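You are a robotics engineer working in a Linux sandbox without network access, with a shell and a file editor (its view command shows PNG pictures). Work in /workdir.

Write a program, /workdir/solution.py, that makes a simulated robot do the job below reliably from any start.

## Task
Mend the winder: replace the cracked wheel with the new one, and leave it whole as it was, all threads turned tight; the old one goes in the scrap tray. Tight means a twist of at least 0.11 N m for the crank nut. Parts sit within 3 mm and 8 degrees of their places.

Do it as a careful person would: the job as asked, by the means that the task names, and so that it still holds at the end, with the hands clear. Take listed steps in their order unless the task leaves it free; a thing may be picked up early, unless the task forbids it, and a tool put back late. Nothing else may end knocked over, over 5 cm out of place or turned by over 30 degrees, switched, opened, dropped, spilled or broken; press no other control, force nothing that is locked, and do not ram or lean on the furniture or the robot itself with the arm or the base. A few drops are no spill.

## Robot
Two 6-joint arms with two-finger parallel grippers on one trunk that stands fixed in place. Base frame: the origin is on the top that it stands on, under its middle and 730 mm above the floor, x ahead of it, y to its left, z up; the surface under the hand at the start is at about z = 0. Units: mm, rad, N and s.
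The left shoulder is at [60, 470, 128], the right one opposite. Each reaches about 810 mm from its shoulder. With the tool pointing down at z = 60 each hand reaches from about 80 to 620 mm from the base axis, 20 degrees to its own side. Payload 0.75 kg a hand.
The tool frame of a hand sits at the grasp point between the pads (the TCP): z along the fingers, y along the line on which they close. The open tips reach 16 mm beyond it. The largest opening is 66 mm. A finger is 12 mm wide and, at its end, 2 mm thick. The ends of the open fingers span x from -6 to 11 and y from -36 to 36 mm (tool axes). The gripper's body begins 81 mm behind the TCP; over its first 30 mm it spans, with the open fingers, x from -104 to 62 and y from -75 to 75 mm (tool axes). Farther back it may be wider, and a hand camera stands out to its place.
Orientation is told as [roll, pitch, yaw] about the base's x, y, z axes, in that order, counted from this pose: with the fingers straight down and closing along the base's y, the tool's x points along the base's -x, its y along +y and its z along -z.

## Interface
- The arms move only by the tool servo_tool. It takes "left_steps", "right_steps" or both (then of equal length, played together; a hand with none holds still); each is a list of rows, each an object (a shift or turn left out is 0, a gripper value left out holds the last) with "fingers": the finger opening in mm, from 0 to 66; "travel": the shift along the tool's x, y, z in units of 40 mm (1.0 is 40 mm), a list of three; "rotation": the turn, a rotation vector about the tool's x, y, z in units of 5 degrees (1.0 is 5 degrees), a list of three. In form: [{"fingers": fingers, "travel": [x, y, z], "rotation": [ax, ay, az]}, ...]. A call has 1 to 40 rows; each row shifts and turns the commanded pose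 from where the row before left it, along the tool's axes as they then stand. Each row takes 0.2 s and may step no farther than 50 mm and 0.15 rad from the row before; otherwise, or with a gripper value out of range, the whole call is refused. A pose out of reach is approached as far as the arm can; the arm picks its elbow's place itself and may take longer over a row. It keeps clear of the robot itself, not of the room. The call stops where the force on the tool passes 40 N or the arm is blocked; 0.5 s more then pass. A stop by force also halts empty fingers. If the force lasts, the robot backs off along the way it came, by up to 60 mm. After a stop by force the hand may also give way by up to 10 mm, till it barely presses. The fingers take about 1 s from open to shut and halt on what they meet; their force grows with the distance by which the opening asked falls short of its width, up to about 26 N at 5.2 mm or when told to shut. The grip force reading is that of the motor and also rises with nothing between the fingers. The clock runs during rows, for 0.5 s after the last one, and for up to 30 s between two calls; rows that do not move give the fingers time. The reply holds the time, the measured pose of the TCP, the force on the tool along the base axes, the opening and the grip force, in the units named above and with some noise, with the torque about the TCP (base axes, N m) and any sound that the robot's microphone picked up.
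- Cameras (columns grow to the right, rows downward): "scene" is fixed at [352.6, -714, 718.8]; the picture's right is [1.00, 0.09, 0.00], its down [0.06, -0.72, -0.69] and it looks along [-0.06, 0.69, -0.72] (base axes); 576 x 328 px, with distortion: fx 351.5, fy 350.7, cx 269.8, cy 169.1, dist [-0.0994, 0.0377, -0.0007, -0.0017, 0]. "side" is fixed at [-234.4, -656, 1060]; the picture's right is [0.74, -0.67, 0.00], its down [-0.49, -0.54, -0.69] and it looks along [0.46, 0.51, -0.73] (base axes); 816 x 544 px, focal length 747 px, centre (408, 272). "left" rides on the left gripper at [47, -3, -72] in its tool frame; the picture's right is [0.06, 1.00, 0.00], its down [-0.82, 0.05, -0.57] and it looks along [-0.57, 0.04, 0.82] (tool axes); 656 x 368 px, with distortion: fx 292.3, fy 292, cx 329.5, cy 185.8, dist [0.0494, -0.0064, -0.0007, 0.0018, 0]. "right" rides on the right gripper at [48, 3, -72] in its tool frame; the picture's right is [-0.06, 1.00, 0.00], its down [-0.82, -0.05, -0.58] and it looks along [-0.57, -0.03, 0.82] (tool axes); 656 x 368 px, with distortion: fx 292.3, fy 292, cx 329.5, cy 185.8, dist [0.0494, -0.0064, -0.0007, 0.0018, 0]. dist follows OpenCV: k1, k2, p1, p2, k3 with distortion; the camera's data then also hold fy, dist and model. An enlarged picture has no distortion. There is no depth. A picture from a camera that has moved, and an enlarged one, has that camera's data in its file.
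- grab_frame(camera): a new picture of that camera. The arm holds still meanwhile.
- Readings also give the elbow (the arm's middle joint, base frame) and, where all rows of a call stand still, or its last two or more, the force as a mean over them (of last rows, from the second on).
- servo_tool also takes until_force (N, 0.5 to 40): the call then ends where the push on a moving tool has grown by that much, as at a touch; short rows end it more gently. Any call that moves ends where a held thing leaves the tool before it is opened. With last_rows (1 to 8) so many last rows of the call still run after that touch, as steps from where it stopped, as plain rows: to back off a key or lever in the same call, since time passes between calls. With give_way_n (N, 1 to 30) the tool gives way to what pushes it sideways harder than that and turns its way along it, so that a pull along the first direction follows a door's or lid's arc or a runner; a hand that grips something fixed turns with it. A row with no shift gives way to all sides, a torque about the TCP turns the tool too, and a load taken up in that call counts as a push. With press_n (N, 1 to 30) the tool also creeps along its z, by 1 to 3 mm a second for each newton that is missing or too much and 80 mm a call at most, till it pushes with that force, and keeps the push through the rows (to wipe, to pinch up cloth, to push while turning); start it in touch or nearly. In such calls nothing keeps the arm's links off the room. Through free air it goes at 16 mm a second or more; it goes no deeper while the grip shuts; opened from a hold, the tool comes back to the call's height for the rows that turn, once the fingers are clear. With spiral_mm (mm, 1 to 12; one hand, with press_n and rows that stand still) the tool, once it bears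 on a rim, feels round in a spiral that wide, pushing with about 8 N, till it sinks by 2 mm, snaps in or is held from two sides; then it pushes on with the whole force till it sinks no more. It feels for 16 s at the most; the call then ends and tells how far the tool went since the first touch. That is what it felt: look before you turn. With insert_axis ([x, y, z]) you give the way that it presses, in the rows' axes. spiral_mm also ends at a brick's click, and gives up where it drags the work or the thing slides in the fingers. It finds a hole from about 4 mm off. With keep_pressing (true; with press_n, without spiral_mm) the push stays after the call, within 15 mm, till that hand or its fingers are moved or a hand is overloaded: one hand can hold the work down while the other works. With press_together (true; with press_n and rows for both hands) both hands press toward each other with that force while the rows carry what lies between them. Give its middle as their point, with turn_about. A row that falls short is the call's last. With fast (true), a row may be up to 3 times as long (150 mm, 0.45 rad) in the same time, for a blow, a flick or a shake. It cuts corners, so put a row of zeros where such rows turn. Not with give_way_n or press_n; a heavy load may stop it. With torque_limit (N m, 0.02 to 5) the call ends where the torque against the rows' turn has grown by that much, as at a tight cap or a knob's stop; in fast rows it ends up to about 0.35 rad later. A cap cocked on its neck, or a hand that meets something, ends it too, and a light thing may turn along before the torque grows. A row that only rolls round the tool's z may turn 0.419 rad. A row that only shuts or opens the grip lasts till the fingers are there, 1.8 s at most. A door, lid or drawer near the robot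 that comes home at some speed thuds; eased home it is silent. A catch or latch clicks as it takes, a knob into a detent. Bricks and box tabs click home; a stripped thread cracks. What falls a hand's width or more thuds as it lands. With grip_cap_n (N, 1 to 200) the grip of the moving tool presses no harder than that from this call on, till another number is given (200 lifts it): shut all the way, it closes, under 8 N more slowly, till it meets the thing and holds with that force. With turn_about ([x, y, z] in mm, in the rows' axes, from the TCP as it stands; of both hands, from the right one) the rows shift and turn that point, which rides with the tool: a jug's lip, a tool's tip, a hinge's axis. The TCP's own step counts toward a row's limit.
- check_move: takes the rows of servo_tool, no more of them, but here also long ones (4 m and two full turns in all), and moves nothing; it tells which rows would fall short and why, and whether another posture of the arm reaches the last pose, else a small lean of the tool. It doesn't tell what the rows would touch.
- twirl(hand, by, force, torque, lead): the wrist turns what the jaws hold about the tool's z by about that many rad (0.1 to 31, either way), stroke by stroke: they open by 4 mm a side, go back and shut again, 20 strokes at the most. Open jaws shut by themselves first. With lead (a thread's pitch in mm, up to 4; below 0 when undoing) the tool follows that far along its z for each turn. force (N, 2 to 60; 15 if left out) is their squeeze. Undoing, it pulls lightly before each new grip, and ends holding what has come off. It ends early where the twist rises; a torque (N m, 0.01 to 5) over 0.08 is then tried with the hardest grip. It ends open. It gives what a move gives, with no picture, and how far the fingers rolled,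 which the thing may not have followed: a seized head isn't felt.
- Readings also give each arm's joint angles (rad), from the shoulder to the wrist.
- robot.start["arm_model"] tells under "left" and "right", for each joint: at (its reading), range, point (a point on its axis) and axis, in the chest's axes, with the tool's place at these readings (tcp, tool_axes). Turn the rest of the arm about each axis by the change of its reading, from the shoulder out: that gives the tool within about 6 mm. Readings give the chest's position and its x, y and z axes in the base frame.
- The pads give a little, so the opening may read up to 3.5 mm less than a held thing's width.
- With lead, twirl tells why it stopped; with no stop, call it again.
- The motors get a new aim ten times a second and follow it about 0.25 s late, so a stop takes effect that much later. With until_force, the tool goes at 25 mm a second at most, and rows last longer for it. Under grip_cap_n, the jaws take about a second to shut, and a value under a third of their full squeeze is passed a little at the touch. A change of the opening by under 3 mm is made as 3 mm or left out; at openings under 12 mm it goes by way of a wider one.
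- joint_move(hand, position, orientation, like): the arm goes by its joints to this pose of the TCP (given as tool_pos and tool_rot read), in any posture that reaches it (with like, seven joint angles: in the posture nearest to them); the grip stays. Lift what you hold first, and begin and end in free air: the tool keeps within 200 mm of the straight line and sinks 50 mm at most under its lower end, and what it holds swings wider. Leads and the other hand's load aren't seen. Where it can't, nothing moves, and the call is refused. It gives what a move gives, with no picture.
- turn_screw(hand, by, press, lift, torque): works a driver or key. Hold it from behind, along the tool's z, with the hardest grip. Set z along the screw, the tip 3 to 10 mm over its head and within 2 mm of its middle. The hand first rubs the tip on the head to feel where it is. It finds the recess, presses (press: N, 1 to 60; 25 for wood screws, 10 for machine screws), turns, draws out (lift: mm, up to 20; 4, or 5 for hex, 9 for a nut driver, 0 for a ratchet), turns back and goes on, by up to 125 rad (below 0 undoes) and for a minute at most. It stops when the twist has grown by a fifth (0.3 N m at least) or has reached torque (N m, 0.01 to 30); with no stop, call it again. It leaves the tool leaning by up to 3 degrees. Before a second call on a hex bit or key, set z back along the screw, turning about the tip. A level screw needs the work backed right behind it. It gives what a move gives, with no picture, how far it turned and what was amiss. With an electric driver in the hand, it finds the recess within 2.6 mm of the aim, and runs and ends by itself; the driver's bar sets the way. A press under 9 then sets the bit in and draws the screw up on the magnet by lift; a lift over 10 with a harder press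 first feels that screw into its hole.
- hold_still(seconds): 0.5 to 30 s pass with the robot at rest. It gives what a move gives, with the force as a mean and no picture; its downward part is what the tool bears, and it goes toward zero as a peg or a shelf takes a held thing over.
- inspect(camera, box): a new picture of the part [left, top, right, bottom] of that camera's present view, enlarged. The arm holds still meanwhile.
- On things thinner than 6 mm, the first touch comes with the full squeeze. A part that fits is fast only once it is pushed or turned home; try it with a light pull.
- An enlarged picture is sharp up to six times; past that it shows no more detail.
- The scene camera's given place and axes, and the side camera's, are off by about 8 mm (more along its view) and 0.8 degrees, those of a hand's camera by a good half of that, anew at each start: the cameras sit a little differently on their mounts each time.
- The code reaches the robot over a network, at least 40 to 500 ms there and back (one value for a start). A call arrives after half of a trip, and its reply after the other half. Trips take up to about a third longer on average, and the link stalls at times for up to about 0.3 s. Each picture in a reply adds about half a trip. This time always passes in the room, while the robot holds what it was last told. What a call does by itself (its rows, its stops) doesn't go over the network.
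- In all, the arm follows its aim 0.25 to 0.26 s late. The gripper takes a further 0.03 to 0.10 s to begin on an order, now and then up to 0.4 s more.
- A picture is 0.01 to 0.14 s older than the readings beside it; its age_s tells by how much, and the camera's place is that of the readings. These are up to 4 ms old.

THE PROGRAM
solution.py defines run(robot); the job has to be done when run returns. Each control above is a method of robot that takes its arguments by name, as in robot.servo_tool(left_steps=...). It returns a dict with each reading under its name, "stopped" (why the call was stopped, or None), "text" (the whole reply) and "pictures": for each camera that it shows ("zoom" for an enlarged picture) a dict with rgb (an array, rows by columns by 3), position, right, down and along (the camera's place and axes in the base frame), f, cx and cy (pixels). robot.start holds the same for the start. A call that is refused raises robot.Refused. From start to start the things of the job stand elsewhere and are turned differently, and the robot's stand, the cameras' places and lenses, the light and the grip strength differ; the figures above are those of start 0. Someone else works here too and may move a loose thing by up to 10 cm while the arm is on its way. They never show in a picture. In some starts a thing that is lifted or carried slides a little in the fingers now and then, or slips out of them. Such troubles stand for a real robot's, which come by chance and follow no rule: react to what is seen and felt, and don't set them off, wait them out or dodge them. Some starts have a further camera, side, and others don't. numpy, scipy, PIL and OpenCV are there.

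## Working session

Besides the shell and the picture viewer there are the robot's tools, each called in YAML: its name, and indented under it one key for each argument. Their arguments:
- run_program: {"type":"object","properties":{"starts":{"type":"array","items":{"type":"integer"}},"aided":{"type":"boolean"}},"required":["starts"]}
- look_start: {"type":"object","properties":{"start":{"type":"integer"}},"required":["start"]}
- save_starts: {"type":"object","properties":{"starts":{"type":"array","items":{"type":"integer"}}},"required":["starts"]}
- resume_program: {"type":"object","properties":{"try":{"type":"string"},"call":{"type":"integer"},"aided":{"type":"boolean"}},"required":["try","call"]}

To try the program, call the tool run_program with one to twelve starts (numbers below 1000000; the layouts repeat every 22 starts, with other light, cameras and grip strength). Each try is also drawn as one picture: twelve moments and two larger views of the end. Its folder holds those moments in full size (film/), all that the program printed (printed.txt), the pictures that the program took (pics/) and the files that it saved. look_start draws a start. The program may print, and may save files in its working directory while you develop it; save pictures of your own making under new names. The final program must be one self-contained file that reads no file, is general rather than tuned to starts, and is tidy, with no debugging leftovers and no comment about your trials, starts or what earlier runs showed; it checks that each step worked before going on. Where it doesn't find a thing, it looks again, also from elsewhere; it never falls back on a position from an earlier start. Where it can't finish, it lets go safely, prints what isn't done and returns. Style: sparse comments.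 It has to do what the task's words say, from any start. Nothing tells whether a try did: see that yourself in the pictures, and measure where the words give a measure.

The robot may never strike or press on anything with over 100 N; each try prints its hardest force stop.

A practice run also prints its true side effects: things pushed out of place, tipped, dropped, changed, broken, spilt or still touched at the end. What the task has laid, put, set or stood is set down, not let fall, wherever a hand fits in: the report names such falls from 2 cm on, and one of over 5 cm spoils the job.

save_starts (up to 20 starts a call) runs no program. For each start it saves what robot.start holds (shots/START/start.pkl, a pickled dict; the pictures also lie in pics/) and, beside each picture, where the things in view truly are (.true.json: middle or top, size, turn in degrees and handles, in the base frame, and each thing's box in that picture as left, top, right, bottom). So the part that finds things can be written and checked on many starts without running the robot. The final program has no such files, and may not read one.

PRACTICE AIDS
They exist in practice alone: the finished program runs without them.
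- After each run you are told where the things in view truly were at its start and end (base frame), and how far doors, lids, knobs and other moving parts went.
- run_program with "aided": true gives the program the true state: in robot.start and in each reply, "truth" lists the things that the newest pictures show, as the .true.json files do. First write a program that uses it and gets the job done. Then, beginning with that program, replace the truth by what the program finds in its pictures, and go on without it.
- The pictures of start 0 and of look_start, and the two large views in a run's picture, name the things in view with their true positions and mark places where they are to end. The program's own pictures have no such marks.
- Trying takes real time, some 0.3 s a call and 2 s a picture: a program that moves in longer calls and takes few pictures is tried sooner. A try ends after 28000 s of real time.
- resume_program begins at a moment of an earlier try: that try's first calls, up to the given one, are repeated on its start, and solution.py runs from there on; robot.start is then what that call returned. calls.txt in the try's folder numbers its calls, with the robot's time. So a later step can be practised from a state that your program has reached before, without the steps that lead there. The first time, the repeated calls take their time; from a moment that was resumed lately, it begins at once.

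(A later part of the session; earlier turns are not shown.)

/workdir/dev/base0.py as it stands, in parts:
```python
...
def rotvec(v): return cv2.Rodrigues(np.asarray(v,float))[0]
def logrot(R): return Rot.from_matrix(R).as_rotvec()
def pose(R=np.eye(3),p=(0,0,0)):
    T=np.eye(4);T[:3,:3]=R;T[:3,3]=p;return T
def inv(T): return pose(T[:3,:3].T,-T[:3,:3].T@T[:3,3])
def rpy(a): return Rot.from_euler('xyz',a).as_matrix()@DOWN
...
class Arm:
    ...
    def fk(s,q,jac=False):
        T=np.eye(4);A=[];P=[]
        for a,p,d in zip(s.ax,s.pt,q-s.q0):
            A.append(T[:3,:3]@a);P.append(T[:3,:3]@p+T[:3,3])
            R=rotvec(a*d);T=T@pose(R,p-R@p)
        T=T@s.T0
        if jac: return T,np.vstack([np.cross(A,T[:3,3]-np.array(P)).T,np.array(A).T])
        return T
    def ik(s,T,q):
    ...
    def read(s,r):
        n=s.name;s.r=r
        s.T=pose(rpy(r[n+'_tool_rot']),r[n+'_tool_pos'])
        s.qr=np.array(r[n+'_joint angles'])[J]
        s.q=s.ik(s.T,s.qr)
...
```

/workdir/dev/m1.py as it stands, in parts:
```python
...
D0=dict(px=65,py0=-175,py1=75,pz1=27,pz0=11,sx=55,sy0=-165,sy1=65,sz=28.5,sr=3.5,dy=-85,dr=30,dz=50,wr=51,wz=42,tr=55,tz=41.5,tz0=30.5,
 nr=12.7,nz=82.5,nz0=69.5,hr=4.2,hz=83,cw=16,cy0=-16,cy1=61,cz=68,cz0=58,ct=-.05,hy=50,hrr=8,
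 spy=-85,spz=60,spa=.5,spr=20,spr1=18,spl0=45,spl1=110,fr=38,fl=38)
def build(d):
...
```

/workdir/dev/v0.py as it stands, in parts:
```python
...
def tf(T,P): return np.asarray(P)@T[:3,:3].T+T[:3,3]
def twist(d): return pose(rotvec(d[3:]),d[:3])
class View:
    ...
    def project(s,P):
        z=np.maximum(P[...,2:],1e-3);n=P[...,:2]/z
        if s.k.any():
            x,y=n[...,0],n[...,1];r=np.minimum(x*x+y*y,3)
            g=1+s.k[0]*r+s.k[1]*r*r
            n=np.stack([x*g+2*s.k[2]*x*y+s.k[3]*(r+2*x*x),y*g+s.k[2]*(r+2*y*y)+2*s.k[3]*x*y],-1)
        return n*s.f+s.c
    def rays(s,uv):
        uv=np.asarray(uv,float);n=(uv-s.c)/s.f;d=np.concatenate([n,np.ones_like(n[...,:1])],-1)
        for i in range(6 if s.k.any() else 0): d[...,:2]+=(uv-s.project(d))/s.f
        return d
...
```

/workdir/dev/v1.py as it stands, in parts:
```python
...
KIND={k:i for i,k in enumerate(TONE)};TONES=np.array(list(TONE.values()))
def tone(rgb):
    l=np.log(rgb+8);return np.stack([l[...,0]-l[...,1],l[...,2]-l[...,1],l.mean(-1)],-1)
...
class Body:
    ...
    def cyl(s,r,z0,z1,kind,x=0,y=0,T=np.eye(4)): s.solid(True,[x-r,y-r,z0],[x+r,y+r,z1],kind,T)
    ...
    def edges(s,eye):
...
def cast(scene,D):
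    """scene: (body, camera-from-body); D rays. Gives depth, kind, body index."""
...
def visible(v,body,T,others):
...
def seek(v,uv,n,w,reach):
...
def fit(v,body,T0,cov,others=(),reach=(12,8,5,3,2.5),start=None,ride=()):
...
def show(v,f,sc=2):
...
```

View /workdir/pics/a.png

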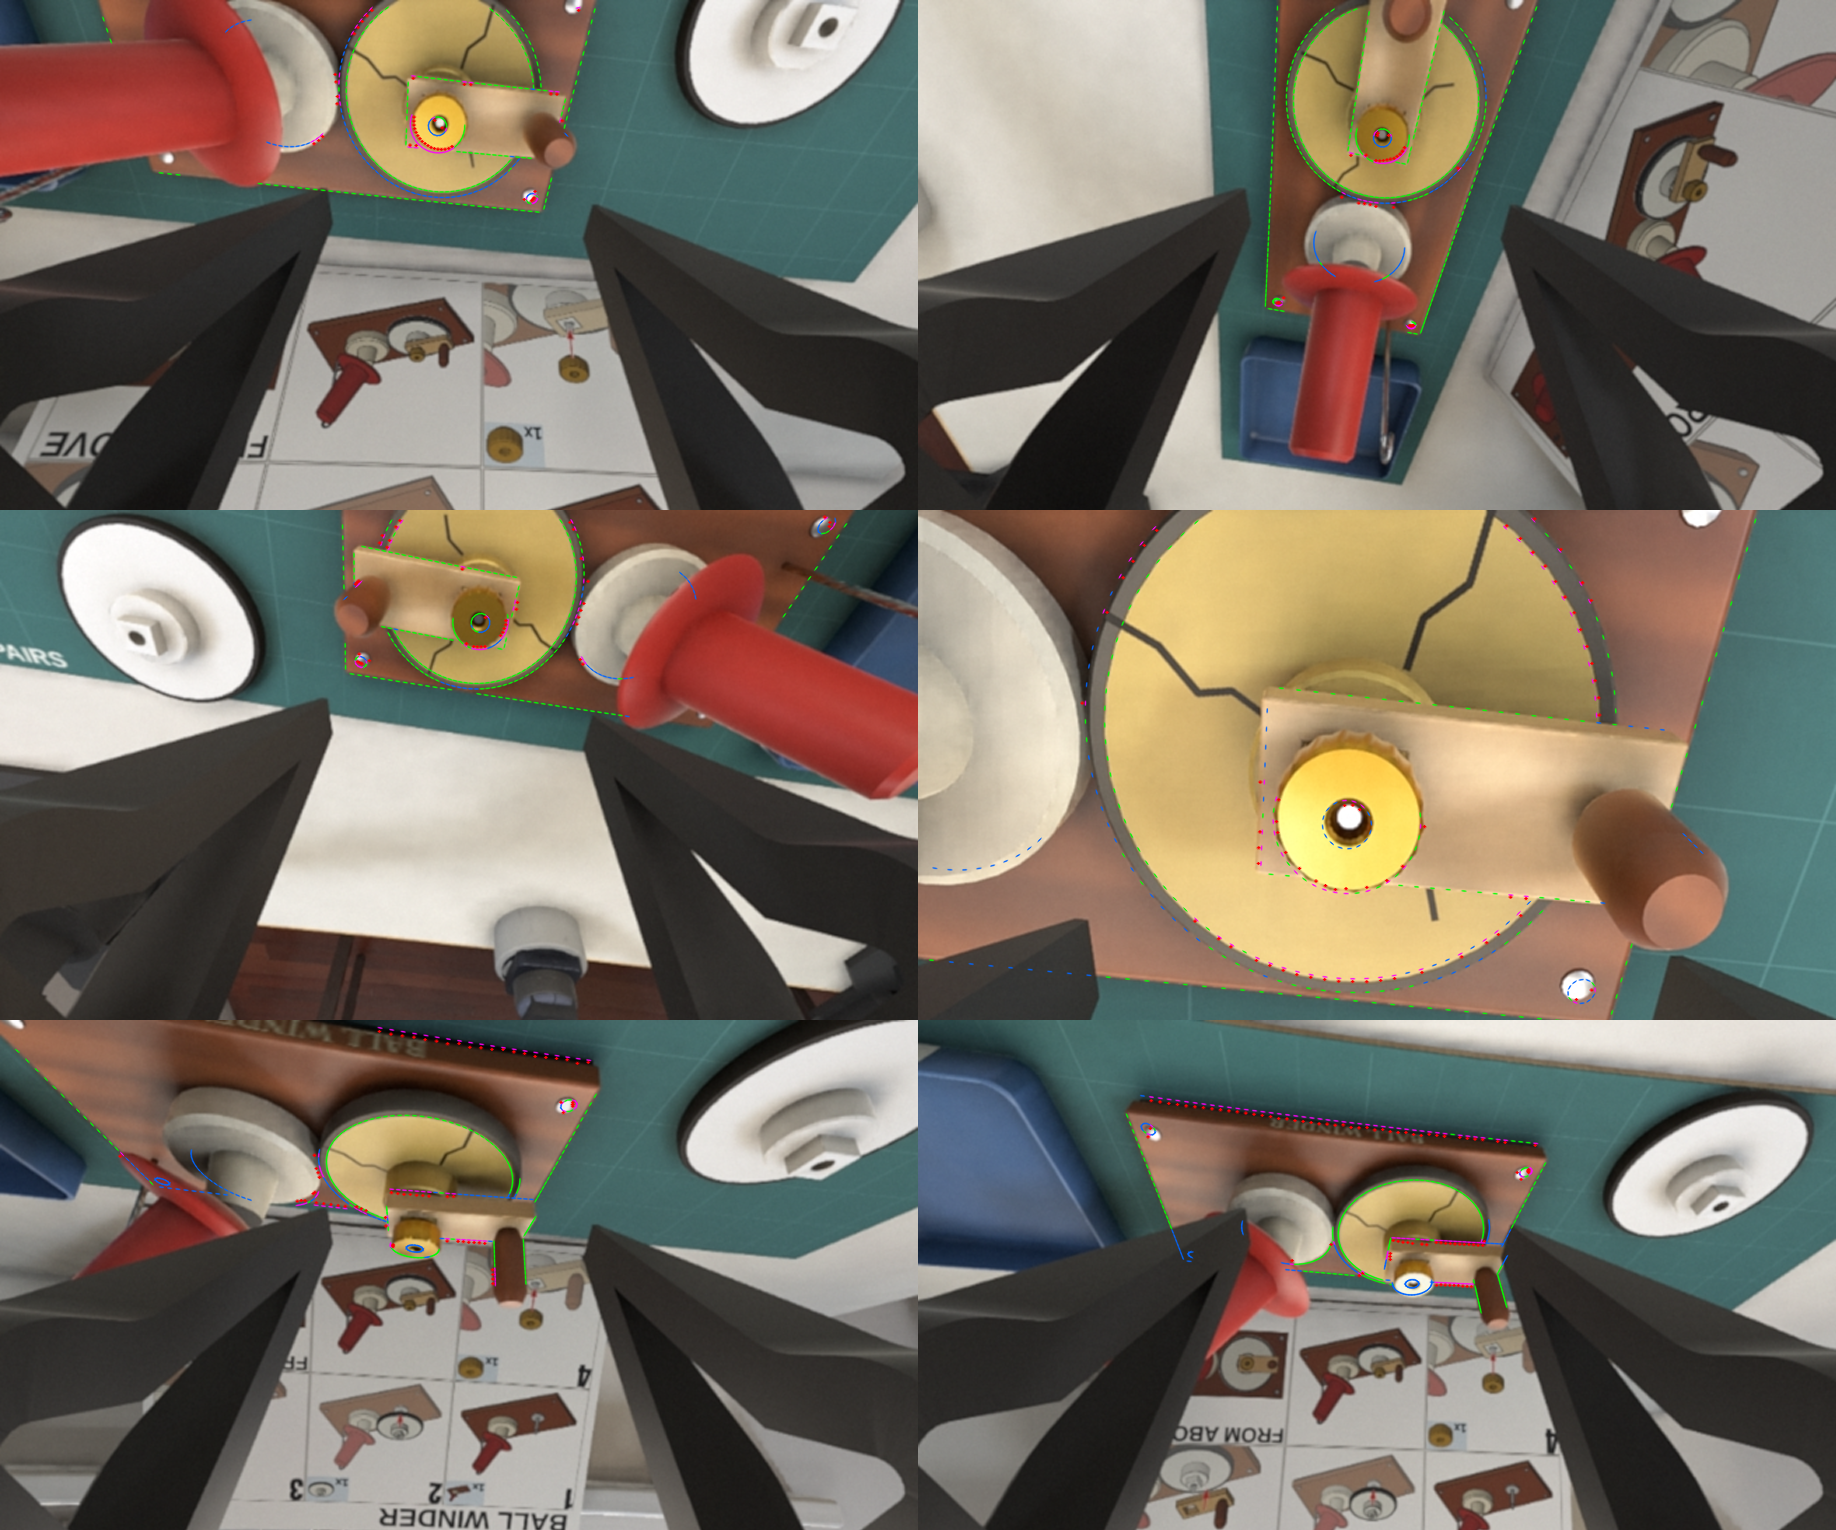

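```bash
cd /workdir/dev; cat > t3.py <<'E'
from m1 import *
from scipy.optimize import minimize
S=pickle.load(open('../runs/006_start4/shots.pkl','rb'))[:17];Ts=pickle.load(open('T0.pkl','rb'))
data=[]
for s,T in zip(S,Ts):
    if s['tag'] in('high','yaw0','yaw-1.5','yaw-2.3','yaw-3.1','low-90','side','side2','yaw-0.75'):
        v=View(s['pic']);t=tone(v.rgb);g=np.stack(np.meshgrid(np.arange(0,v.w,3),np.arange(0,v.h,3)),-1).reshape(-1,2)
        tt=t[g[:,1],g[:,0]];red=(tt[:,0]>.6)&(tt[:,1]>-.2);dark=(np.abs(tt[:,0])<.15)&(tt[:,2]<4.3)
        near=cv2.dilate(red.reshape(len(range(0,v.h,3)),-1).astype(np.uint8),np.ones((15,15))).ravel()>0
        k=near&~dark;data.append((T,v.rays(g[k]),red[k]))
def cost(x):
    b=Body();S=pose(rotvec([x[0],0,0]),[0,x[1],x[2]])
    b.cyl(x[3],0,x[4],'red',T=S);b.cyl(x[5],-x[6],0,'red',T=S)
    return sum(((cast([(b,T)],D)[2]>=0)!=r).sum() for T,D,r in data)
x=np.array([.4,-105,85,20,75,36,4.]);sc=np.array([.05,4,4,2,4,2,1])
for k in range(2):
    r=minimize(lambda y:cost(x+y*sc),np.zeros(7),method='Nelder-Mead',options=dict(initial_simplex=np.r_[np.zeros((1,7)),np.eye(7)],maxfev=500));x=x+r.x*sc;print(r.fun,x.round(2),sum(d[2].sum() for d in data))
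E
python3 t3.py
```

```text
1443.0 [   0.54 -103.46   79.09   18.81   88.81   42.4     2.04] 9982
1407.0 [   0.56 -103.62   79.01   18.68   89.79   42.26    2.24] 9982
```

```bash
cd /workdir/dev; cat > ba.py <<'E'
from m1 import *
def bundle(build,d,keys,views,Ts,iters=6,reach=(6,5,4,3,3,3),others=lambda i:[],prior=3.0):
    d=dict(d);Ts=list(Ts)
    for it in range(iters):
        b=build(d);bs=[]
        hs=[1e-4 if k in('ct','spa') else 1e-2 for k in keys]
        for k,h in zip(keys,hs): e=dict(d);e[k]+=h;bs.append(build(e))
        K=len(keys);H=np.diag([1/(prior*h*100)**2 for h in hs]);g=np.zeros(K);st=[]
        for i,v in enumerate(views):
            f=fit(v,b,Ts[i],np.diag([15,15,15,.1,.1,.1])**2,others=others(i),reach=(reach[min(it,len(reach)-1)],))
            T=Ts[i]=f['T'];eye=inv(T)[:3,3];X=b.edges(eye)[f['idx'],:3];n=f['nrm'];u=v.project(tf(T,X));res=((f['goal']-u)*n).sum(1)
            Jp=np.stack([((v.project(tf(T@twist(e*h),X))-u)*n).sum(1)/h for e,h in zip(np.eye(6),[1e-2]*3+[1e-4]*3)],1)
            Jd=np.stack([((v.project(tf(T,c.edges(eye)[f['idx'],:3]))-u)*n).sum(1)/h for c,h in zip(bs,hs)],1)
            c=max(3-it*.6,1.);w=f['ok']*f['E'][:,12]/(1+(res/c)**2)**2
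            A=Jp.T@(Jp*w[:,None])+np.diag([15,15,15,.1,.1,.1])**-2.*np.eye(6) if 0 else Jp.T@(Jp*w[:,None])+np.diag(1/np.array([15,15,15,.1,.1,.1])**2)
            B=Jp.T@(Jd*w[:,None]);Ai=np.linalg.inv(A);gp=Jp.T@(w*res)
            H+=Jd.T@(Jd*w[:,None])-B.T@Ai@B;g+=Jd.T@(w*res)-B.T@Ai@gp;st.append((Ai,B,gp,f))
        dx=np.linalg.solve(H,g)
        for k,x in zip(keys,dx): d[k]+=x
        for i,(Ai,B,gp,f) in enumerate(st): Ts[i]=Ts[i]@twist(Ai@(gp-B@dx))
        print(it,'share',np.mean([s[3]['share'] for s in st]).round(3),'rms',np.mean([s[3]['rms'] for s in st]).round(3))
    sd=np.sqrt(np.diag(np.linalg.inv(H)))*.5
    print(' '.join(f'{k}={d[k]:.2f}({s:.2f})' for k,s in zip(keys,sd)))
    return d,Ts,[s[3] for s in st]
E
cat > t4.py <<'E'
from ba import *
import m1
S=pickle.load(open('../runs/006_start4/shots.pkl','rb'))[:17];Ts=pickle.load(open('T0.pkl','rb'))
V=[View(s['pic']) for s in S]
for v in V:
    m=np.ones((v.h,v.w),np.float32);t=tone(v.rgb);dark=((np.abs(t[...,0])<.15)&(t[...,2]<4.35)).astype(np.uint8)
    dark=cv2.morphologyEx(dark,cv2.MORPH_OPEN,np.ones((21,21)));v.mask=1-cv2.dilate(dark,np.ones((25,25))).astype(np.float32)
d=dict(D0);d.update(sp=1,spa=.55,spy=-103.6,spz=79,fl=-1,spl1=89,spr=20,spr1=18,fr=42,sr=4.2,nz=81.5,dy=-87,dr=32,dz=46,cy0=-17,cy1=60,pz0=12.5)
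keys=[k for k in D0 if k not in('px','pz1','fl','spl0','spl1','nz0','tz0')]
d,Ts,F=bundle(build,d,keys,V,Ts,iters=8,reach=(8,6,5,4,3))
pickle.dump((d,Ts),open('ba1.pkl','wb'))
ims=[show(v,f,1.4)[:510] for s,v,f in zip(S,V,F) if s['tag'] in('zlow-90','yaw-1.5','yaw-3.1','zside','side2','zlow0')]
cv2.imwrite('../pics/a.png',np.vstack([np.hstack(ims[i:i+2]) for i in (0,2,4)]))
W=pose(p=[372,140,0])
for s,v,T,f in zip(S,V,Ts,F):
    C=W@inv(T);print(s['tag'],f['n'],round(f['share'],2),round(f['rms'],2),(C[:3,3]-v.read[:3,3]).round(1),np.degrees(logrot(C[:3,:3]@v.read[:3,:3].T)).round(1))
E
python3 t4.py
```

```text
0 share 0.679 rms 0.601
1 share 0.852 rms 0.432
2 share 0.867 rms 0.401
3 share 0.865 rms 0.392
4 share 0.863 rms 0.387
5 share 0.863 rms 0.384
6 share 0.864 rms 0.387
7 share 0.861 rms 0.382
py0=-174.78(0.12) py1=75.01(0.04) pz0=15.81(0.18) sx=53.13(0.04) sy0=-162.45(0.16) sy1=63.24(0.06) sz=29.18(0.12) sr=3.85(0.02) dy=-91.58(0.10) dr=36.06(0.06) dz=46.36(0.16) wr=51.13(0.03) wz=43.98(0.10) tr=54.95(0.05) tz=42.20(0.16) nr=12.34(0.03) nz=84.35(0.11) hr=2.01(0.02) hz=81.78(0.13) cw=15.94(0.02) cy0=-17.12(0.03) cy1=59.78(0.06) cz=70.39(0.12) cz0=61.38(0.11) ct=-0.03(0.00) hy=49.34(0.10) hrr=8.59(0.05) spy=-101.86(0.10) spz=83.17(0.15) spa=0.52(0.00) spr=20.70(0.10) spr1=17.05(0.23) fr=41.83(0.06)
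high 289 0.83 0.41 [-1.2  4.2 12.4] [0.6 2.8 3.1]
yaw1.5 278 0.88 0.39 [6.7 0.  9.2] [0.7 2.5 3.2]
yaw0.75 259 0.83 0.38 [ 2.6 -0.2 11.1] [0.6 2.7 3.3]
yaw0 274 0.82 0.4 [-1.   3.5 12.3] [0.6 2.7 3.2]
yaw-0.75 350 0.87 0.36 [-1.8  9.4 12. ] [0.5 2.7 3.1]
yaw-1.5 405 0.92 0.36 [ 1.4 13.4 10.4] [0.5 2.7 3.1]
yaw-2.3 329 0.94 0.38 [ 7.3 13.4  8.8] [0.7 2.8 3.1]
yaw-3.1 284 0.89 0.39 [11.1 10.   7.4] [0.7 2.6 3.1]
low-90 352 0.95 0.31 [ 1.5 13.1 10.6] [0.5 2.7 3.3]
zlow-90 278 0.93 0.43 [ 1.6 13.8 10.6] [0.4 2.7 3.2]
low0 239 0.81 0.33 [-1.3  3.3 12.6] [0.5 2.8 3.3]
zlow0 229 0.8 0.36 [-1.5  3.7 12.6] [0.4 2.7 3.3]
low90 255 0.93 0.36 [ 7.4 -0.6  9. ] [0.6 2.4 3.4]
zlow90 233 0.86 0.38 [ 7.1 -0.6  9.2] [0.6 2.4 3.4]
side 230 0.75 0.36 [-0.3  4.2  6.3] [-0.5  1.4  4.7]
zside 200 0.83 0.41 [-0.9  4.4  5.9] [-0.5  1.3  4.6]
side2 254 0.79 0.49 [ 1.5  6.6 11.3] [0.1 2.6 3.8]
```

View /workdir/pics/a.png

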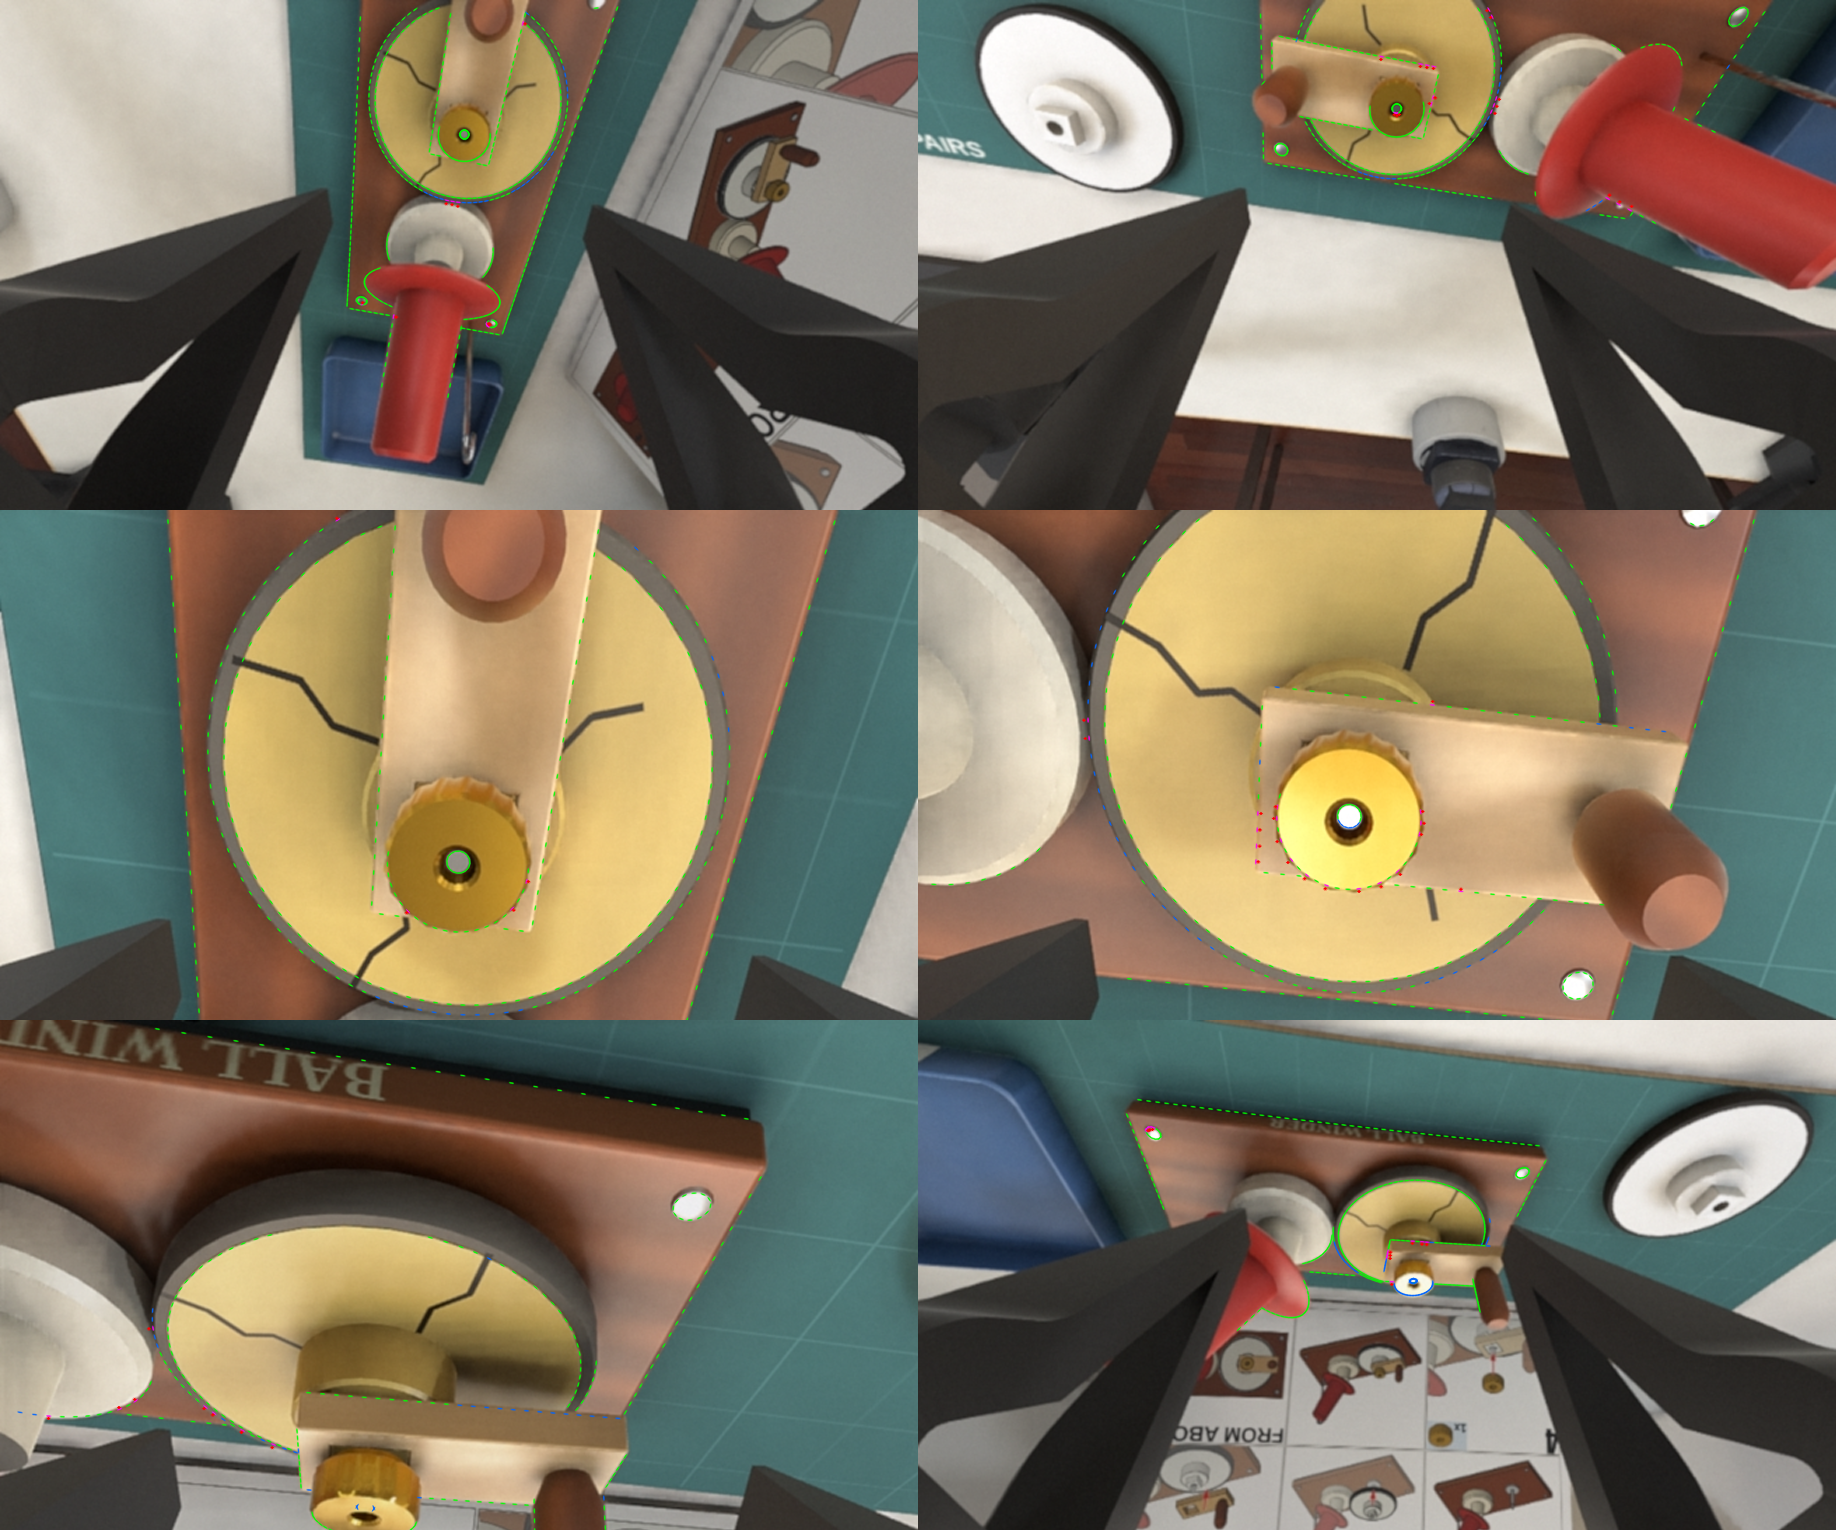

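```bash
cd /workdir/dev; cat > t5.py <<'E'
from m1 import *
from scipy.optimize import least_squares
np.set_printoptions(precision=2,suppress=True,linewidth=200)
S=pickle.load(open('../runs/006_start4/shots.pkl','rb'))[:17];d,Ts=pickle.load(open('ba1.pkl','rb'))
class Rb: start=pickle.load(open('../shots/4/start.pkl','rb'))
A=Arm(Rb,'left');V=[View(s['pic']) for s in S]
W=pose(p=[372,140,-2])
for s,v in list(zip(S,V))[:4]: X=inv(s['T'])@v.read;print(X[:3,3],np.degrees(logrot(X[:3,:3])))
X0=inv(S[3]['T'])@V[3].read
def res(x):
    r=[]
    for s,v,T in zip(S,V,Ts):
        q=A.ik(v.read@inv(X0),s['q'])
        C=A.fk(q+x[:6])@pose(p=x[6:9])@X0@pose(rotvec(x[9:12]));C[:3,3]+=x[12:15]
        M=W@inv(T)
        tc=(M@inv(X0))[:3,3]-(C@inv(X0))[:3,3]
        r+=[tc/.5,logrot(M[:3,:3]@C[:3,:3].T)/.003]
    return np.r_[np.concatenate(r),x[:6]/.04,x[6:9]/4,x[9:12]/.008,x[12:]/1]
o=least_squares(res,np.zeros(15),x_scale=[.01]*6+[1]*3+[.01]*3+[1]*3);x=o.x
print(np.degrees(x[:6]),x[6:9],np.degrees(x[9:12]),x[12:])
for s,r in zip(S,o.fun[:-15].reshape(-1,6)): print(s['tag'],r[:3]*.5,np.degrees(r[3:]*.003))
E
python3 t5.py
```

```text
[ 47.34  -4.34 -71.13] [-28.07 -26.51  83.6 ]
[ 48.76  -2.48 -70.8 ] [-28.02 -26.4   83.55]
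[ 48.35  -3.38 -71.07] [-28.04 -26.55  83.75]
[ 47.82  -3.78 -71.31] [-27.99 -26.54  83.64]
[-0.89  0.19 -0.5   1.55  2.45  2.23] [ 6.48  0.32 -4.76] [ 0.1  -0.08 -0.18] [4.59 1.64 2.23]
high [ 0.33 -0.05 -0.2 ] [0.2  0.11 0.07]
yaw1.5 [-0.16 -0.19 -0.22] [0.23 0.05 0.03]
yaw0.75 [ 0.39 -0.57 -0.23] [0.25 0.22 0.1 ]
yaw0 [ 0.38 -0.36 -0.37] [0.23 0.07 0.04]
yaw-0.75 [-0.17  0.27 -0.48] [ 0.03 -0.06 -0.02]
yaw-1.5 [-0.09  0.37 -0.6 ] [-0.15 -0.1  -0.04]
yaw-2.3 [ 0.32  0.12 -0.26] [-0.02  0.13 -0.03]
yaw-3.1 [ 0.25  0.17 -0.25] [-0.04  0.13 -0.03]
low-90 [-0.46  0.08 -0.15] [-0.05 -0.08 -0.11]
zlow-90 [-0.41  0.54  0.05] [-0.24 -0.09 -0.13]
low0 [-0.02 -0.54  0.03] [ 0.18  0.11 -0.03]
zlow0 [-0.12 -0.26  0.07] [ 0.04  0.05 -0.05]
low90 [-0.09 -0.61 -0.28] [ 0.21  0.06 -0.  ]
zlow90 [-0.25 -0.66 -0.15] [ 0.2  -0.01 -0.09]
side [-0.24 -0.09  0.81] [-0.42  0.28 -0.03]
zside [-0.66 -0.02  0.68] [-0.38  0.1  -0.16]
side2 [2.13 2.22 2.11] [-0.61  0.6  -0.15]
```

```bash
cd /workdir/dev; cat > t6.py <<'E'
from m1 import *
from scipy.optimize import least_squares
np.set_printoptions(precision=2,suppress=True,linewidth=200)
S=pickle.load(open('../runs/006_start4/shots.pkl','rb'))
S=[s for s in S if s['tag'] in('zg66','zg40','zg26','zg10','g66','g40','g26','g10')]
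V=[View(s['pic']) for s in S];print([s['gap'] for s in S])
X0=inv(S[1]['T'])@V[1].read;print(X0)
X=pose(p=[6.5,.3,-3])@X0
def tri(obs):
    def r(P): return np.concatenate([V[i].project(tf(inv(X),[P[0],sg*(S[i]['gap']/2+P[1]),P[2]]))-uv for i,sg,uv in obs])
    o=least_squares(r,[0,0,16.]);print(o.x,o.fun);return o.x
tri([(1,-1,(85,115)),(1,1,(564,144)),(5,-1,(232,123)),(5,1,(421,135))])
tri([(1,-1,(75,114)),(1,1,(574,144)),(5,-1,(223,122)),(5,1,(430,135))])
tri([(1,-1,(94,178)),(1,1,(548,204)),(5,-1,(234,186)),(5,1,(412,197))])
def seg(b,A,B,out,n,name):
    A,B=np.array(A,float),np.array(B,float);t=(B-A)/np.linalg.norm(B-A)
    b.E.append(np.c_[np.linspace(A,B,n),np.tile(np.r_[out,t,KIND['dark'],KIND['table'],0,1,len(b.E)],(n,1))])
def fingers(d,gap):
    b=Body()
    for sg in(1,-1):
        def P(x,y,z): return np.array([x,sg*(gap/2+y),z])
        def part(A,B,u,w): return A+(B-A)*u,A+(B-A)*w
        seg(b,*part(P(d['ax'],d['iy'],d['tz']),P(d['bx'],d['iy'],d['tz']),.2,.8),[0,-sg,0],8,'tip')
        seg(b,*part(P(d['ox'],d['oy'],d['tz']),P(d['ox1'],d['oy1'],-14),.06,1),[1,0,0],20,'outer')
        seg(b,*part(P(d['cx'],d['iy'],d['tz']),P(d['cx1'],d['iy1'],-14),.06,1),[0,-sg,0],20,'inner')
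    return b
E
python3 t6.py
```

```text
[66.0, 66.0, 40.0, 40.0, 26.0, 26.0, 9.9, 9.9]
[[  0.06  -0.82  -0.57  47.35]
 [  1.     0.05   0.03  -4.33]
 [  0.    -0.57   0.82 -71.07]
 [  0.     0.     0.     1.  ]]
[ 5.76  1.16 23.26] [11.34  1.87  5.16 -1.69  4.88  1.43 11.84 -0.03]
[ 6.15  2.36 22.64] [11.36  1.82  5.13 -1.65  4.97  1.45 12.   -0.03]
[-4.31  0.98 22.67] [10.53  2.14  4.82 -1.01  4.38  0.96 10.78 -0.64]
```

```bash
cd /workdir/dev; cat > m2.py <<'E'
from v1 import *
def seg(b,A,B,out,n):
    A,B=np.array(A,float),np.array(B,float);t=(B-A)/np.linalg.norm(B-A)
    b.E.append(np.c_[np.linspace(A,B,n),np.tile(np.r_[out,t,KIND['dark'],KIND['table'],0,1,len(b.E)],(n,1))])
def fingers(d,gap):
    b=Body()
    for sg in(1,-1):
        def P(x,y,z): return np.array([x,sg*(gap/2+y),z])
        def part(A,B,u,w): return A+(B-A)*u,A+(B-A)*w
        seg(b,*part(P(5,d['iy'],d['tz']),P(-5,d['iy'],d['tz']),.15,.85),[0,-sg,0],10)
        seg(b,*part(P(d['ox'],d['oy'],d['oz']),P(d['ox1'],d['oy1'],-14),.06,1),[1,0,0],20)
        seg(b,*part(P(d['cx'],d['cy'],d['oz']),P(d['cx1'],d['cy1'],-14),.06,1),[0,-sg,0],20)
    return b
E
cat > t6.py <<'E'
from m2 import *
from scipy.optimize import least_squares
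np.set_printoptions(precision=2,suppress=True,linewidth=200)
S=pickle.load(open('../runs/006_start4/shots.pkl','rb'))
S=[s for s in S if s['tag'] in('zg66','zg40','zg26','zg10','g66','g40','g26','g10')]
V=[View(s['pic']) for s in S]
X0=inv(S[7]['T'])@V[7].read;print(X0)
d=dict(iy=1,tz=16,oz=16,ox=6,oy=2.3,ox1=9,oy1=14,cx=-4.5,cy=1,cx1=-9,cy1=1)
keys=['iy','ox','oy','ox1','oy1','cx','cy','cx1','cy1']
def dd(x): e=dict(d);e.update(zip(keys,x[6:]));return e
def Tc(x): return inv(pose(p=x[:3])@X0@pose(rotvec(x[3:6])))
x=np.r_[6.5,1.3,-10,0,0,0,[d[k] for k in keys]];x0=x.copy()
for reach in(40,25,12,6,4,3):
    obs=[]
    for s,v in zip(S,V):
        E,uv,n,w,idx=visible(v,fingers(dd(x),s['gap']),Tc(x),[]);off,ok=seek(v,uv,n,w,reach if v.f[0]>400 else max(reach/2,3));obs.append((idx[ok],(uv+off[:,None]*n)[ok],n[ok]))
    def r(x): return np.r_[np.concatenate([((v.project(tf(Tc(x),np.vstack(fingers(dd(x),s['gap']).E)[i,:3]))-g)*n).sum(1) for s,v,(i,g,n) in zip(S,V,obs)]),(x-x0)[:3]/[.5,5,5],x[3:6]/.008,(x-x0)[6:]/10]
    o=least_squares(r,x,loss='cauchy',f_scale=max(reach/6,.5));x=o.x;print(x[:3],np.degrees(x[3:6]),dict(zip(keys,x[6:].round(2).tolist())),np.median(np.abs(o.fun)))
ims=[]
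for s,v in zip(S,V):
    f=fit(v,fingers(dd(x),s['gap']),Tc(x),np.eye(6)*1e-8,reach=(3,));ims.append(show(v,f,1)[:368])
cv2.imwrite('../pics/a.png',np.vstack([np.hstack(ims[i:i+2]) for i in (0,2,4)]))
pickle.dump(dd(x),open('fing.pkl','wb'))
E
python3 t6.py
```

```text
[[  0.06  -0.82  -0.57  47.71]
 [  1.     0.05   0.03  -3.95]
 [  0.    -0.57   0.82 -71.01]
 [  0.     0.     0.     1.  ]]
[ 6.49  1.83 -5.82] [-0.   -0.26 -0.33] {'iy': -0.05, 'ox': 7.6, 'oy': 2.52, 'ox1': 13.17, 'oy1': 15.9, 'cx': -0.93, 'cy': -0.37, 'cx1': -13.98, 'cy1': 3.38} 0.272856443850618
[ 6.48  1.7  -6.51] [ 0.86 -0.15 -0.33] {'iy': -0.0, 'ox': 9.54, 'oy': 1.78, 'ox1': 15.0, 'oy1': 15.04, 'cx': 0.63, 'cy': -0.44, 'cx1': -15.36, 'cy1': 4.41} 0.2589121205284823
[  6.34   1.09 -32.87] [21.59  1.2   0.41] {'iy': 0.02, 'ox': 48.56, 'oy': -5.58, 'ox1': 42.8, 'oy1': 8.13, 'cx': 51.07, 'cy': -2.83, 'cx1': 23.19, 'cy1': 1.38} 0.22997449943073978
[ 6.49  1.3  -9.83] [-0.02 -0.02 -0.46] {'iy': -0.82, 'ox': 7.21, 'oy': -0.05, 'ox1': 13.21, 'oy1': 13.43, 'cx': -0.59, 'cy': -0.29, 'cx1': -11.29, 'cy1': 2.6} 0.19851718773550076
[  6.49   1.05 -11.21] [-0.01  0.13 -0.42] {'iy': 1.0, 'ox': 7.1, 'oy': -0.76, 'ox1': 12.91, 'oy1': 12.9, 'cx': 0.11, 'cy': -0.51, 'cx1': -10.63, 'cy1': 2.4} 0.20932879137622296
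[ 6.49  1.01 -6.19] [-0.01  0.17 -0.39] {'iy': 0.02, 'ox': 8.13, 'oy': 1.45, 'ox1': 13.85, 'oy1': 15.29, 'cx': -1.68, 'cy': -0.03, 'cx1': -12.38, 'cy1': 2.89} 0.20207776316297732
```

View /workdir/pics/a.png

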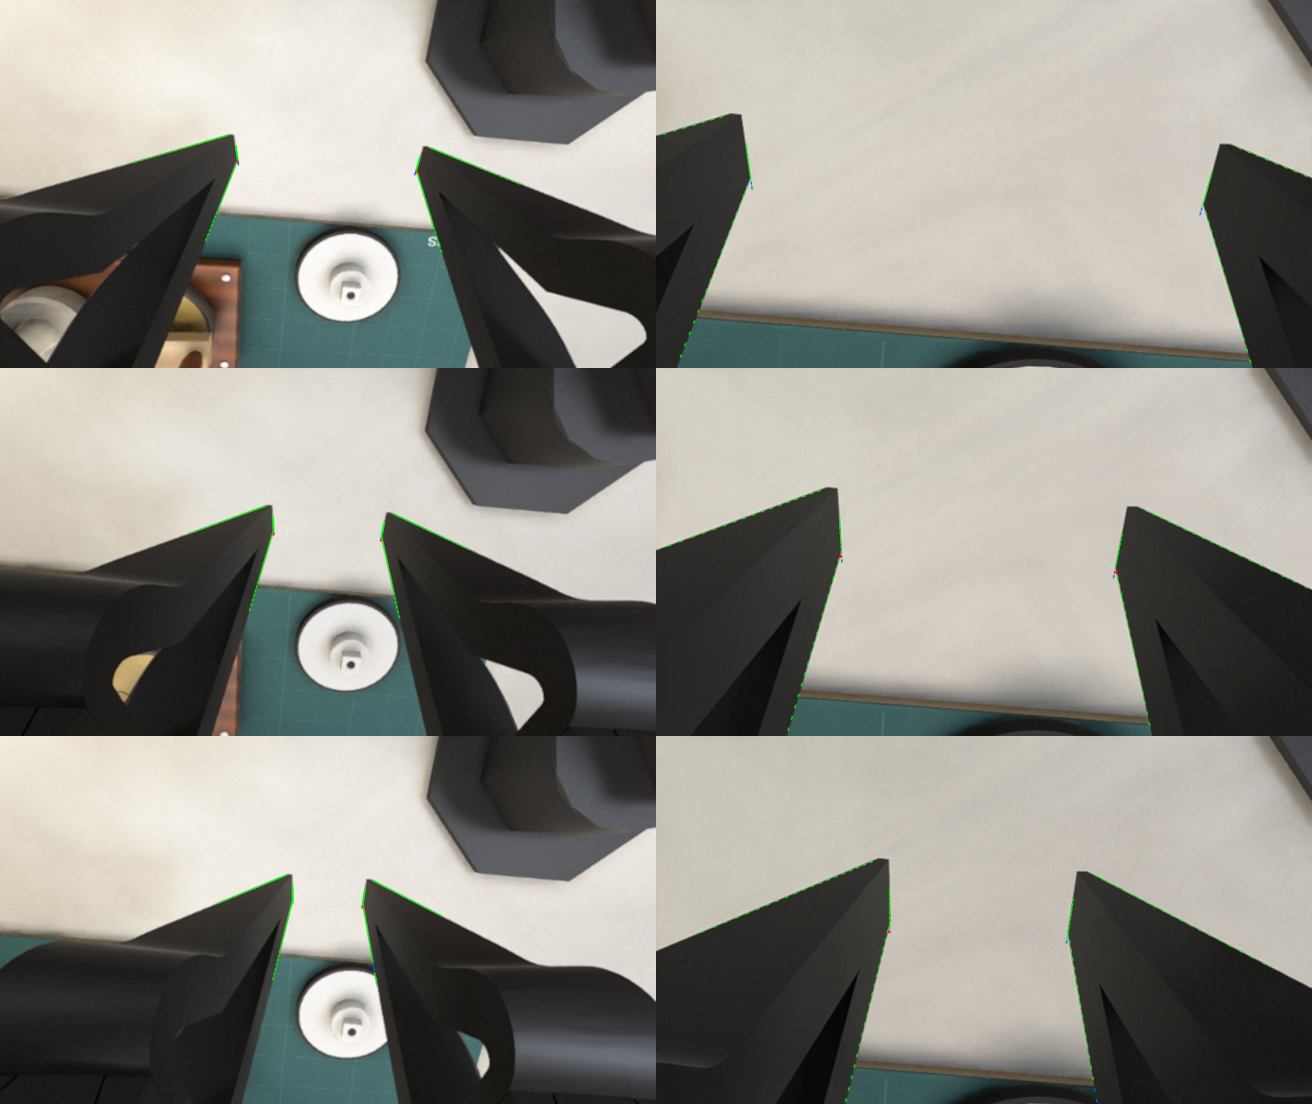

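```bash
cd /workdir/dev; cat > t7.py <<'E'
from m2 import *
np.set_printoptions(precision=2,suppress=True,linewidth=200)
d=pickle.load(open('fing.pkl','rb'))
def fingers(d,gap):
    b=Body()
    for sg in(1,-1):
        def P(x,y,z): return np.array([x,sg*(gap/2+y),z])
        def part(A,B,u,w): return A+(B-A)*u,A+(B-A)*w
        seg(b,*part(P(8,d['iy'],d['tz']),P(-1.7,d['iy'],d['tz']),.15,.85),[0,-sg,0],10)
        seg(b,*part(P(d['ox'],d['oy'],d['oz']),P(d['ox1'],d['oy1'],-14),.06,1),[1,0,0],20)
        seg(b,*part(P(d['cx'],d['cy'],d['oz']),P(d['cx1'],d['cy1'],-14),.06,1),[0,-sg,0],20)
    return b
out=[]
for s in range(40):
    st=pickle.load(open(f'../shots/{s}/start.pkl','rb'))
    for h in('left','right'):
        v=View(st['pictures'][h]);Tt=pose(rpy(st[h+'_tool_rot']),st[h+'_tool_pos']);X0=inv(Tt)@v.read
        b=fingers(d,st[h+'_finger_gap']);best=None
        for dx in(-5,0,5):
          for dy in (-4,0,4):
            f=fit(v,b,inv(X0),np.diag([6,6,6,.005,.005,.005])**2,reach=(20,12,8,5,3,3),start=inv(X0)@pose(p=[dx,dy,0]))
            if best is None or f['n']-f['rms']>best['n']-best['rms']: best=f
        f=best;X=inv(f['T']);o=np.r_[X[:3,3]-X0[:3,3],np.degrees(logrot(X[:3,:3]@X0[:3,:3].T))];out.append(o)
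        if s<8: print(s,h,X0[:3,3],v.f,f['n'],round(f['rms'],2),o)
out=np.array(out);print(out.mean(0),out.std(0),np.abs(out).max(0));print(out[::2].mean(0),out[1::2].mean(0))
E
python3 t7.py
```

```text
0 left [ 48.07  -3.75 -71.31] [292.3 292. ] 84 0.27 [-1.04  0.31  5.21 -0.06  0.1   0.09]
0 right [ 47.38   3.18 -71.7 ] [292.3 292. ] 64 0.21 [ 1.34  0.34 -2.3   0.02  0.07  0.09]
1 left [ 47.66  -3.72 -71.01] [292.3 292. ] 100 0.22 [-2.82  1.51  0.31  0.03  0.05 -0.14]
1 right [ 47.65   3.13 -71.88] [292.3 292. ] 95 0.25 [ 0.03  3.92 -0.08 -0.27  0.03  0.55]
2 left [ 48.93  -3.15 -70.98] [292.3 292. ] 81 0.29 [ 2.15 -1.63  2.13  0.4   0.08 -0.41]
2 right [ 47.13   3.52 -71.53] [292.3 292. ] 78 0.34 [ 2.97  2.89 -2.44  0.22  0.08 -0.24]
3 left [ 47.18  -2.25 -71.1 ] [292.3 292. ] 75 0.29 [-2.95 -2.34 -5.66  0.04  0.14 -0.09]
3 right [ 47.58   2.45 -71.9 ] [292.3 292. ] 66 0.28 [ 0.37  3.39 -2.42 -0.03  0.03  0.08]
4 left [ 47.79  -4.08 -70.98] [292.3 292. ] 87 0.15 [ 6.35  1.37 -6.04  0.09 -0.02 -0.21]
4 right [ 47.76   3.06 -71.72] [292.3 292. ] 74 0.26 [ 0.73 -1.42 -7.7  -0.13 -0.04  0.17]
5 left [ 46.82  -2.15 -71.03] [292.3 292. ] 68 0.19 [ 3.67 -4.73 -0.4   0.07  0.11 -0.06]
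5 right [ 47.49   2.37 -71.59] [292.3 292. ] 58 0.22 [-4.3   0.02  4.87  0.08  0.01 -0.04]
6 left [ 46.97  -4.09 -71.12] [292.3 292. ] 79 0.17 [ 4.44 -1.66 -4.72  0.06  0.01 -0.04]
6 right [ 47.99   3.51 -71.59] [292.3 292. ] 54 0.26 [-7.38 -4.31  2.57 -0.21 -0.03  0.22]
7 left [ 47.74  -2.32 -71.18] [292.3 292. ] 87 0.31 [ 5.08 -3.32 -2.36 -0.02  0.15  0.23]
7 right [ 47.08   2.91 -71.9 ] [292.3 292. ] 98 0.32 [ 1.5  -4.67  7.59  0.2   0.28 -0.01]
[-0.6   0.04  0.24  0.01  0.06  0.01] [3.8  2.84 4.76 0.13 0.08 0.19] [ 9.83  8.47 10.62  0.4   0.29  0.55]
[-0.26 -0.18 -0.08  0.02  0.06 -0.04] [-0.93  0.26  0.57  0.01  0.06  0.05]
```

```bash
cd /workdir; python3 -c "
import pickle,numpy as np
np.set_printoptions(precision=1,suppress=True,linewidth=250)
L=pickle.load(open(f'runs/005_start5/log.pkl','rb'))
q=L[0]['qc']
for j in (0,1,4):
    E=[l for l in L if l['tag']==f'j{j}']
    print('sweep',j)
    for k in range(6): print(k,np.array([(l['q'][k]-q[k])*1e3 for l in E]).round().astype(int))
    print('raw',np.array([(l['qr'][j]-q[j])*1e3 for l in E]).round().astype(int))
"
```

```text
sweep 0
0 [  4   4   9  13  20  24  25  22  17  16   9   4  -1  -6 -12 -20 -22 -27 -28 -28 -21 -17 -13  -8]
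1 [20 20 19 18 19 18 18 19 19 18 18 17 18 17 19 19 18 19 18 17 18 17 16 17]
2 [ 4  5  5  7  6  7  7  6  6  7  7  9  9 10  8 12 12 11 13 14 12 15 16 13]
3 [-3  1  1  2  1  1  1  1  3 -1 -1  0  1  1  1  2  0  0  1  1  0  0  1  1]
4 [ 0  1  0 -2  0  0  0  1  0 -1 -2  1 -2  2  1 -7  3 -1 -3 -7  3 -5 -7  0]
5 [ 6  2  2  3  1  1  2 -2 -2 -1 -2 -3 -3 -3 -3 -2 -4 -3 -1 -1  0  0 -2  1]
raw [  5   5  10  14  21  26  26  23  17  17  10   5   0  -5 -11 -19 -21 -26 -28 -28 -21 -16 -12  -7]
sweep 1
0 [-8 -6 -6 -4 -5 -5 -4 -4 -4 -3 -4 -3 -4 -3 -4 -4 -4 -4 -4 -4 -4 -4 -3 -3]
1 [16 16 17 21 29 34 34 34 33 35 28 29 20 16 13  2  0 -2 -2 -1 -2 -2  1  2]
2 [12 12 12 14 13 12 12 12 14 12 15 13 14 13 12 12 14 13 13 11 12 10 10 11]
3 [ 1  1  1 -3  4  1  0 -1  0 -1  0  1  1  1  2  3  3  1  0  0  0  0  0  0]
4 [-1 -3 -4 -7 -3 -3 -2  0 -5  2 -5  1 -5  0  3 -2 -3  2  1  1 -2  0  1 -1]
5 [-3 -2 -3 -1 -2 -2  0  1  1  1  1  1 -1  0 -1 -1 -1  0  0  0 -1 -1  1  1]
raw [16 16 18 21 30 35 35 35 35 35 30 30 21 16 13  0  0 -1 -1 -1 -1 -1  0  2]
sweep 4
0 [-2 -2 -2 -2 -2 -2 -2 -2 -2 -2 -2 -2 -1 -2 -2 -2 -2 -2 -2 -2 -2 -2 -2 -3]
1 [11 12 12 10 10 10 10 10 11 12 12 11 12 12 12 12 12 12 12 12 11 12 12 12]
2 [16 13 13 16 16 16 16 16 15 13 13 14 11 12 11 11 11 11 11 12 13 13 18 18]
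3 [-4 -2 -2 -1 -1 -1 -1 -1  0 -2 -1 -2 -1 -1  0  0 -1  0  0  0  1  0  0  0]
4 [ -2  11  11  20  20  20  20  20  16  14  10   4   2  -4  -8 -12 -17 -26 -27 -26 -17 -16 -15  -8]
5 [1 1 1 1 1 1 1 1 1 2 1 2 3 2 2 2 2 1 1 1 2 1 2 0]
raw [ -2  10  10  20  20  20  20  20  17  13  10   6   1  -4  -9 -13 -16 -27 -27 -25 -15 -16 -15  -8]
```

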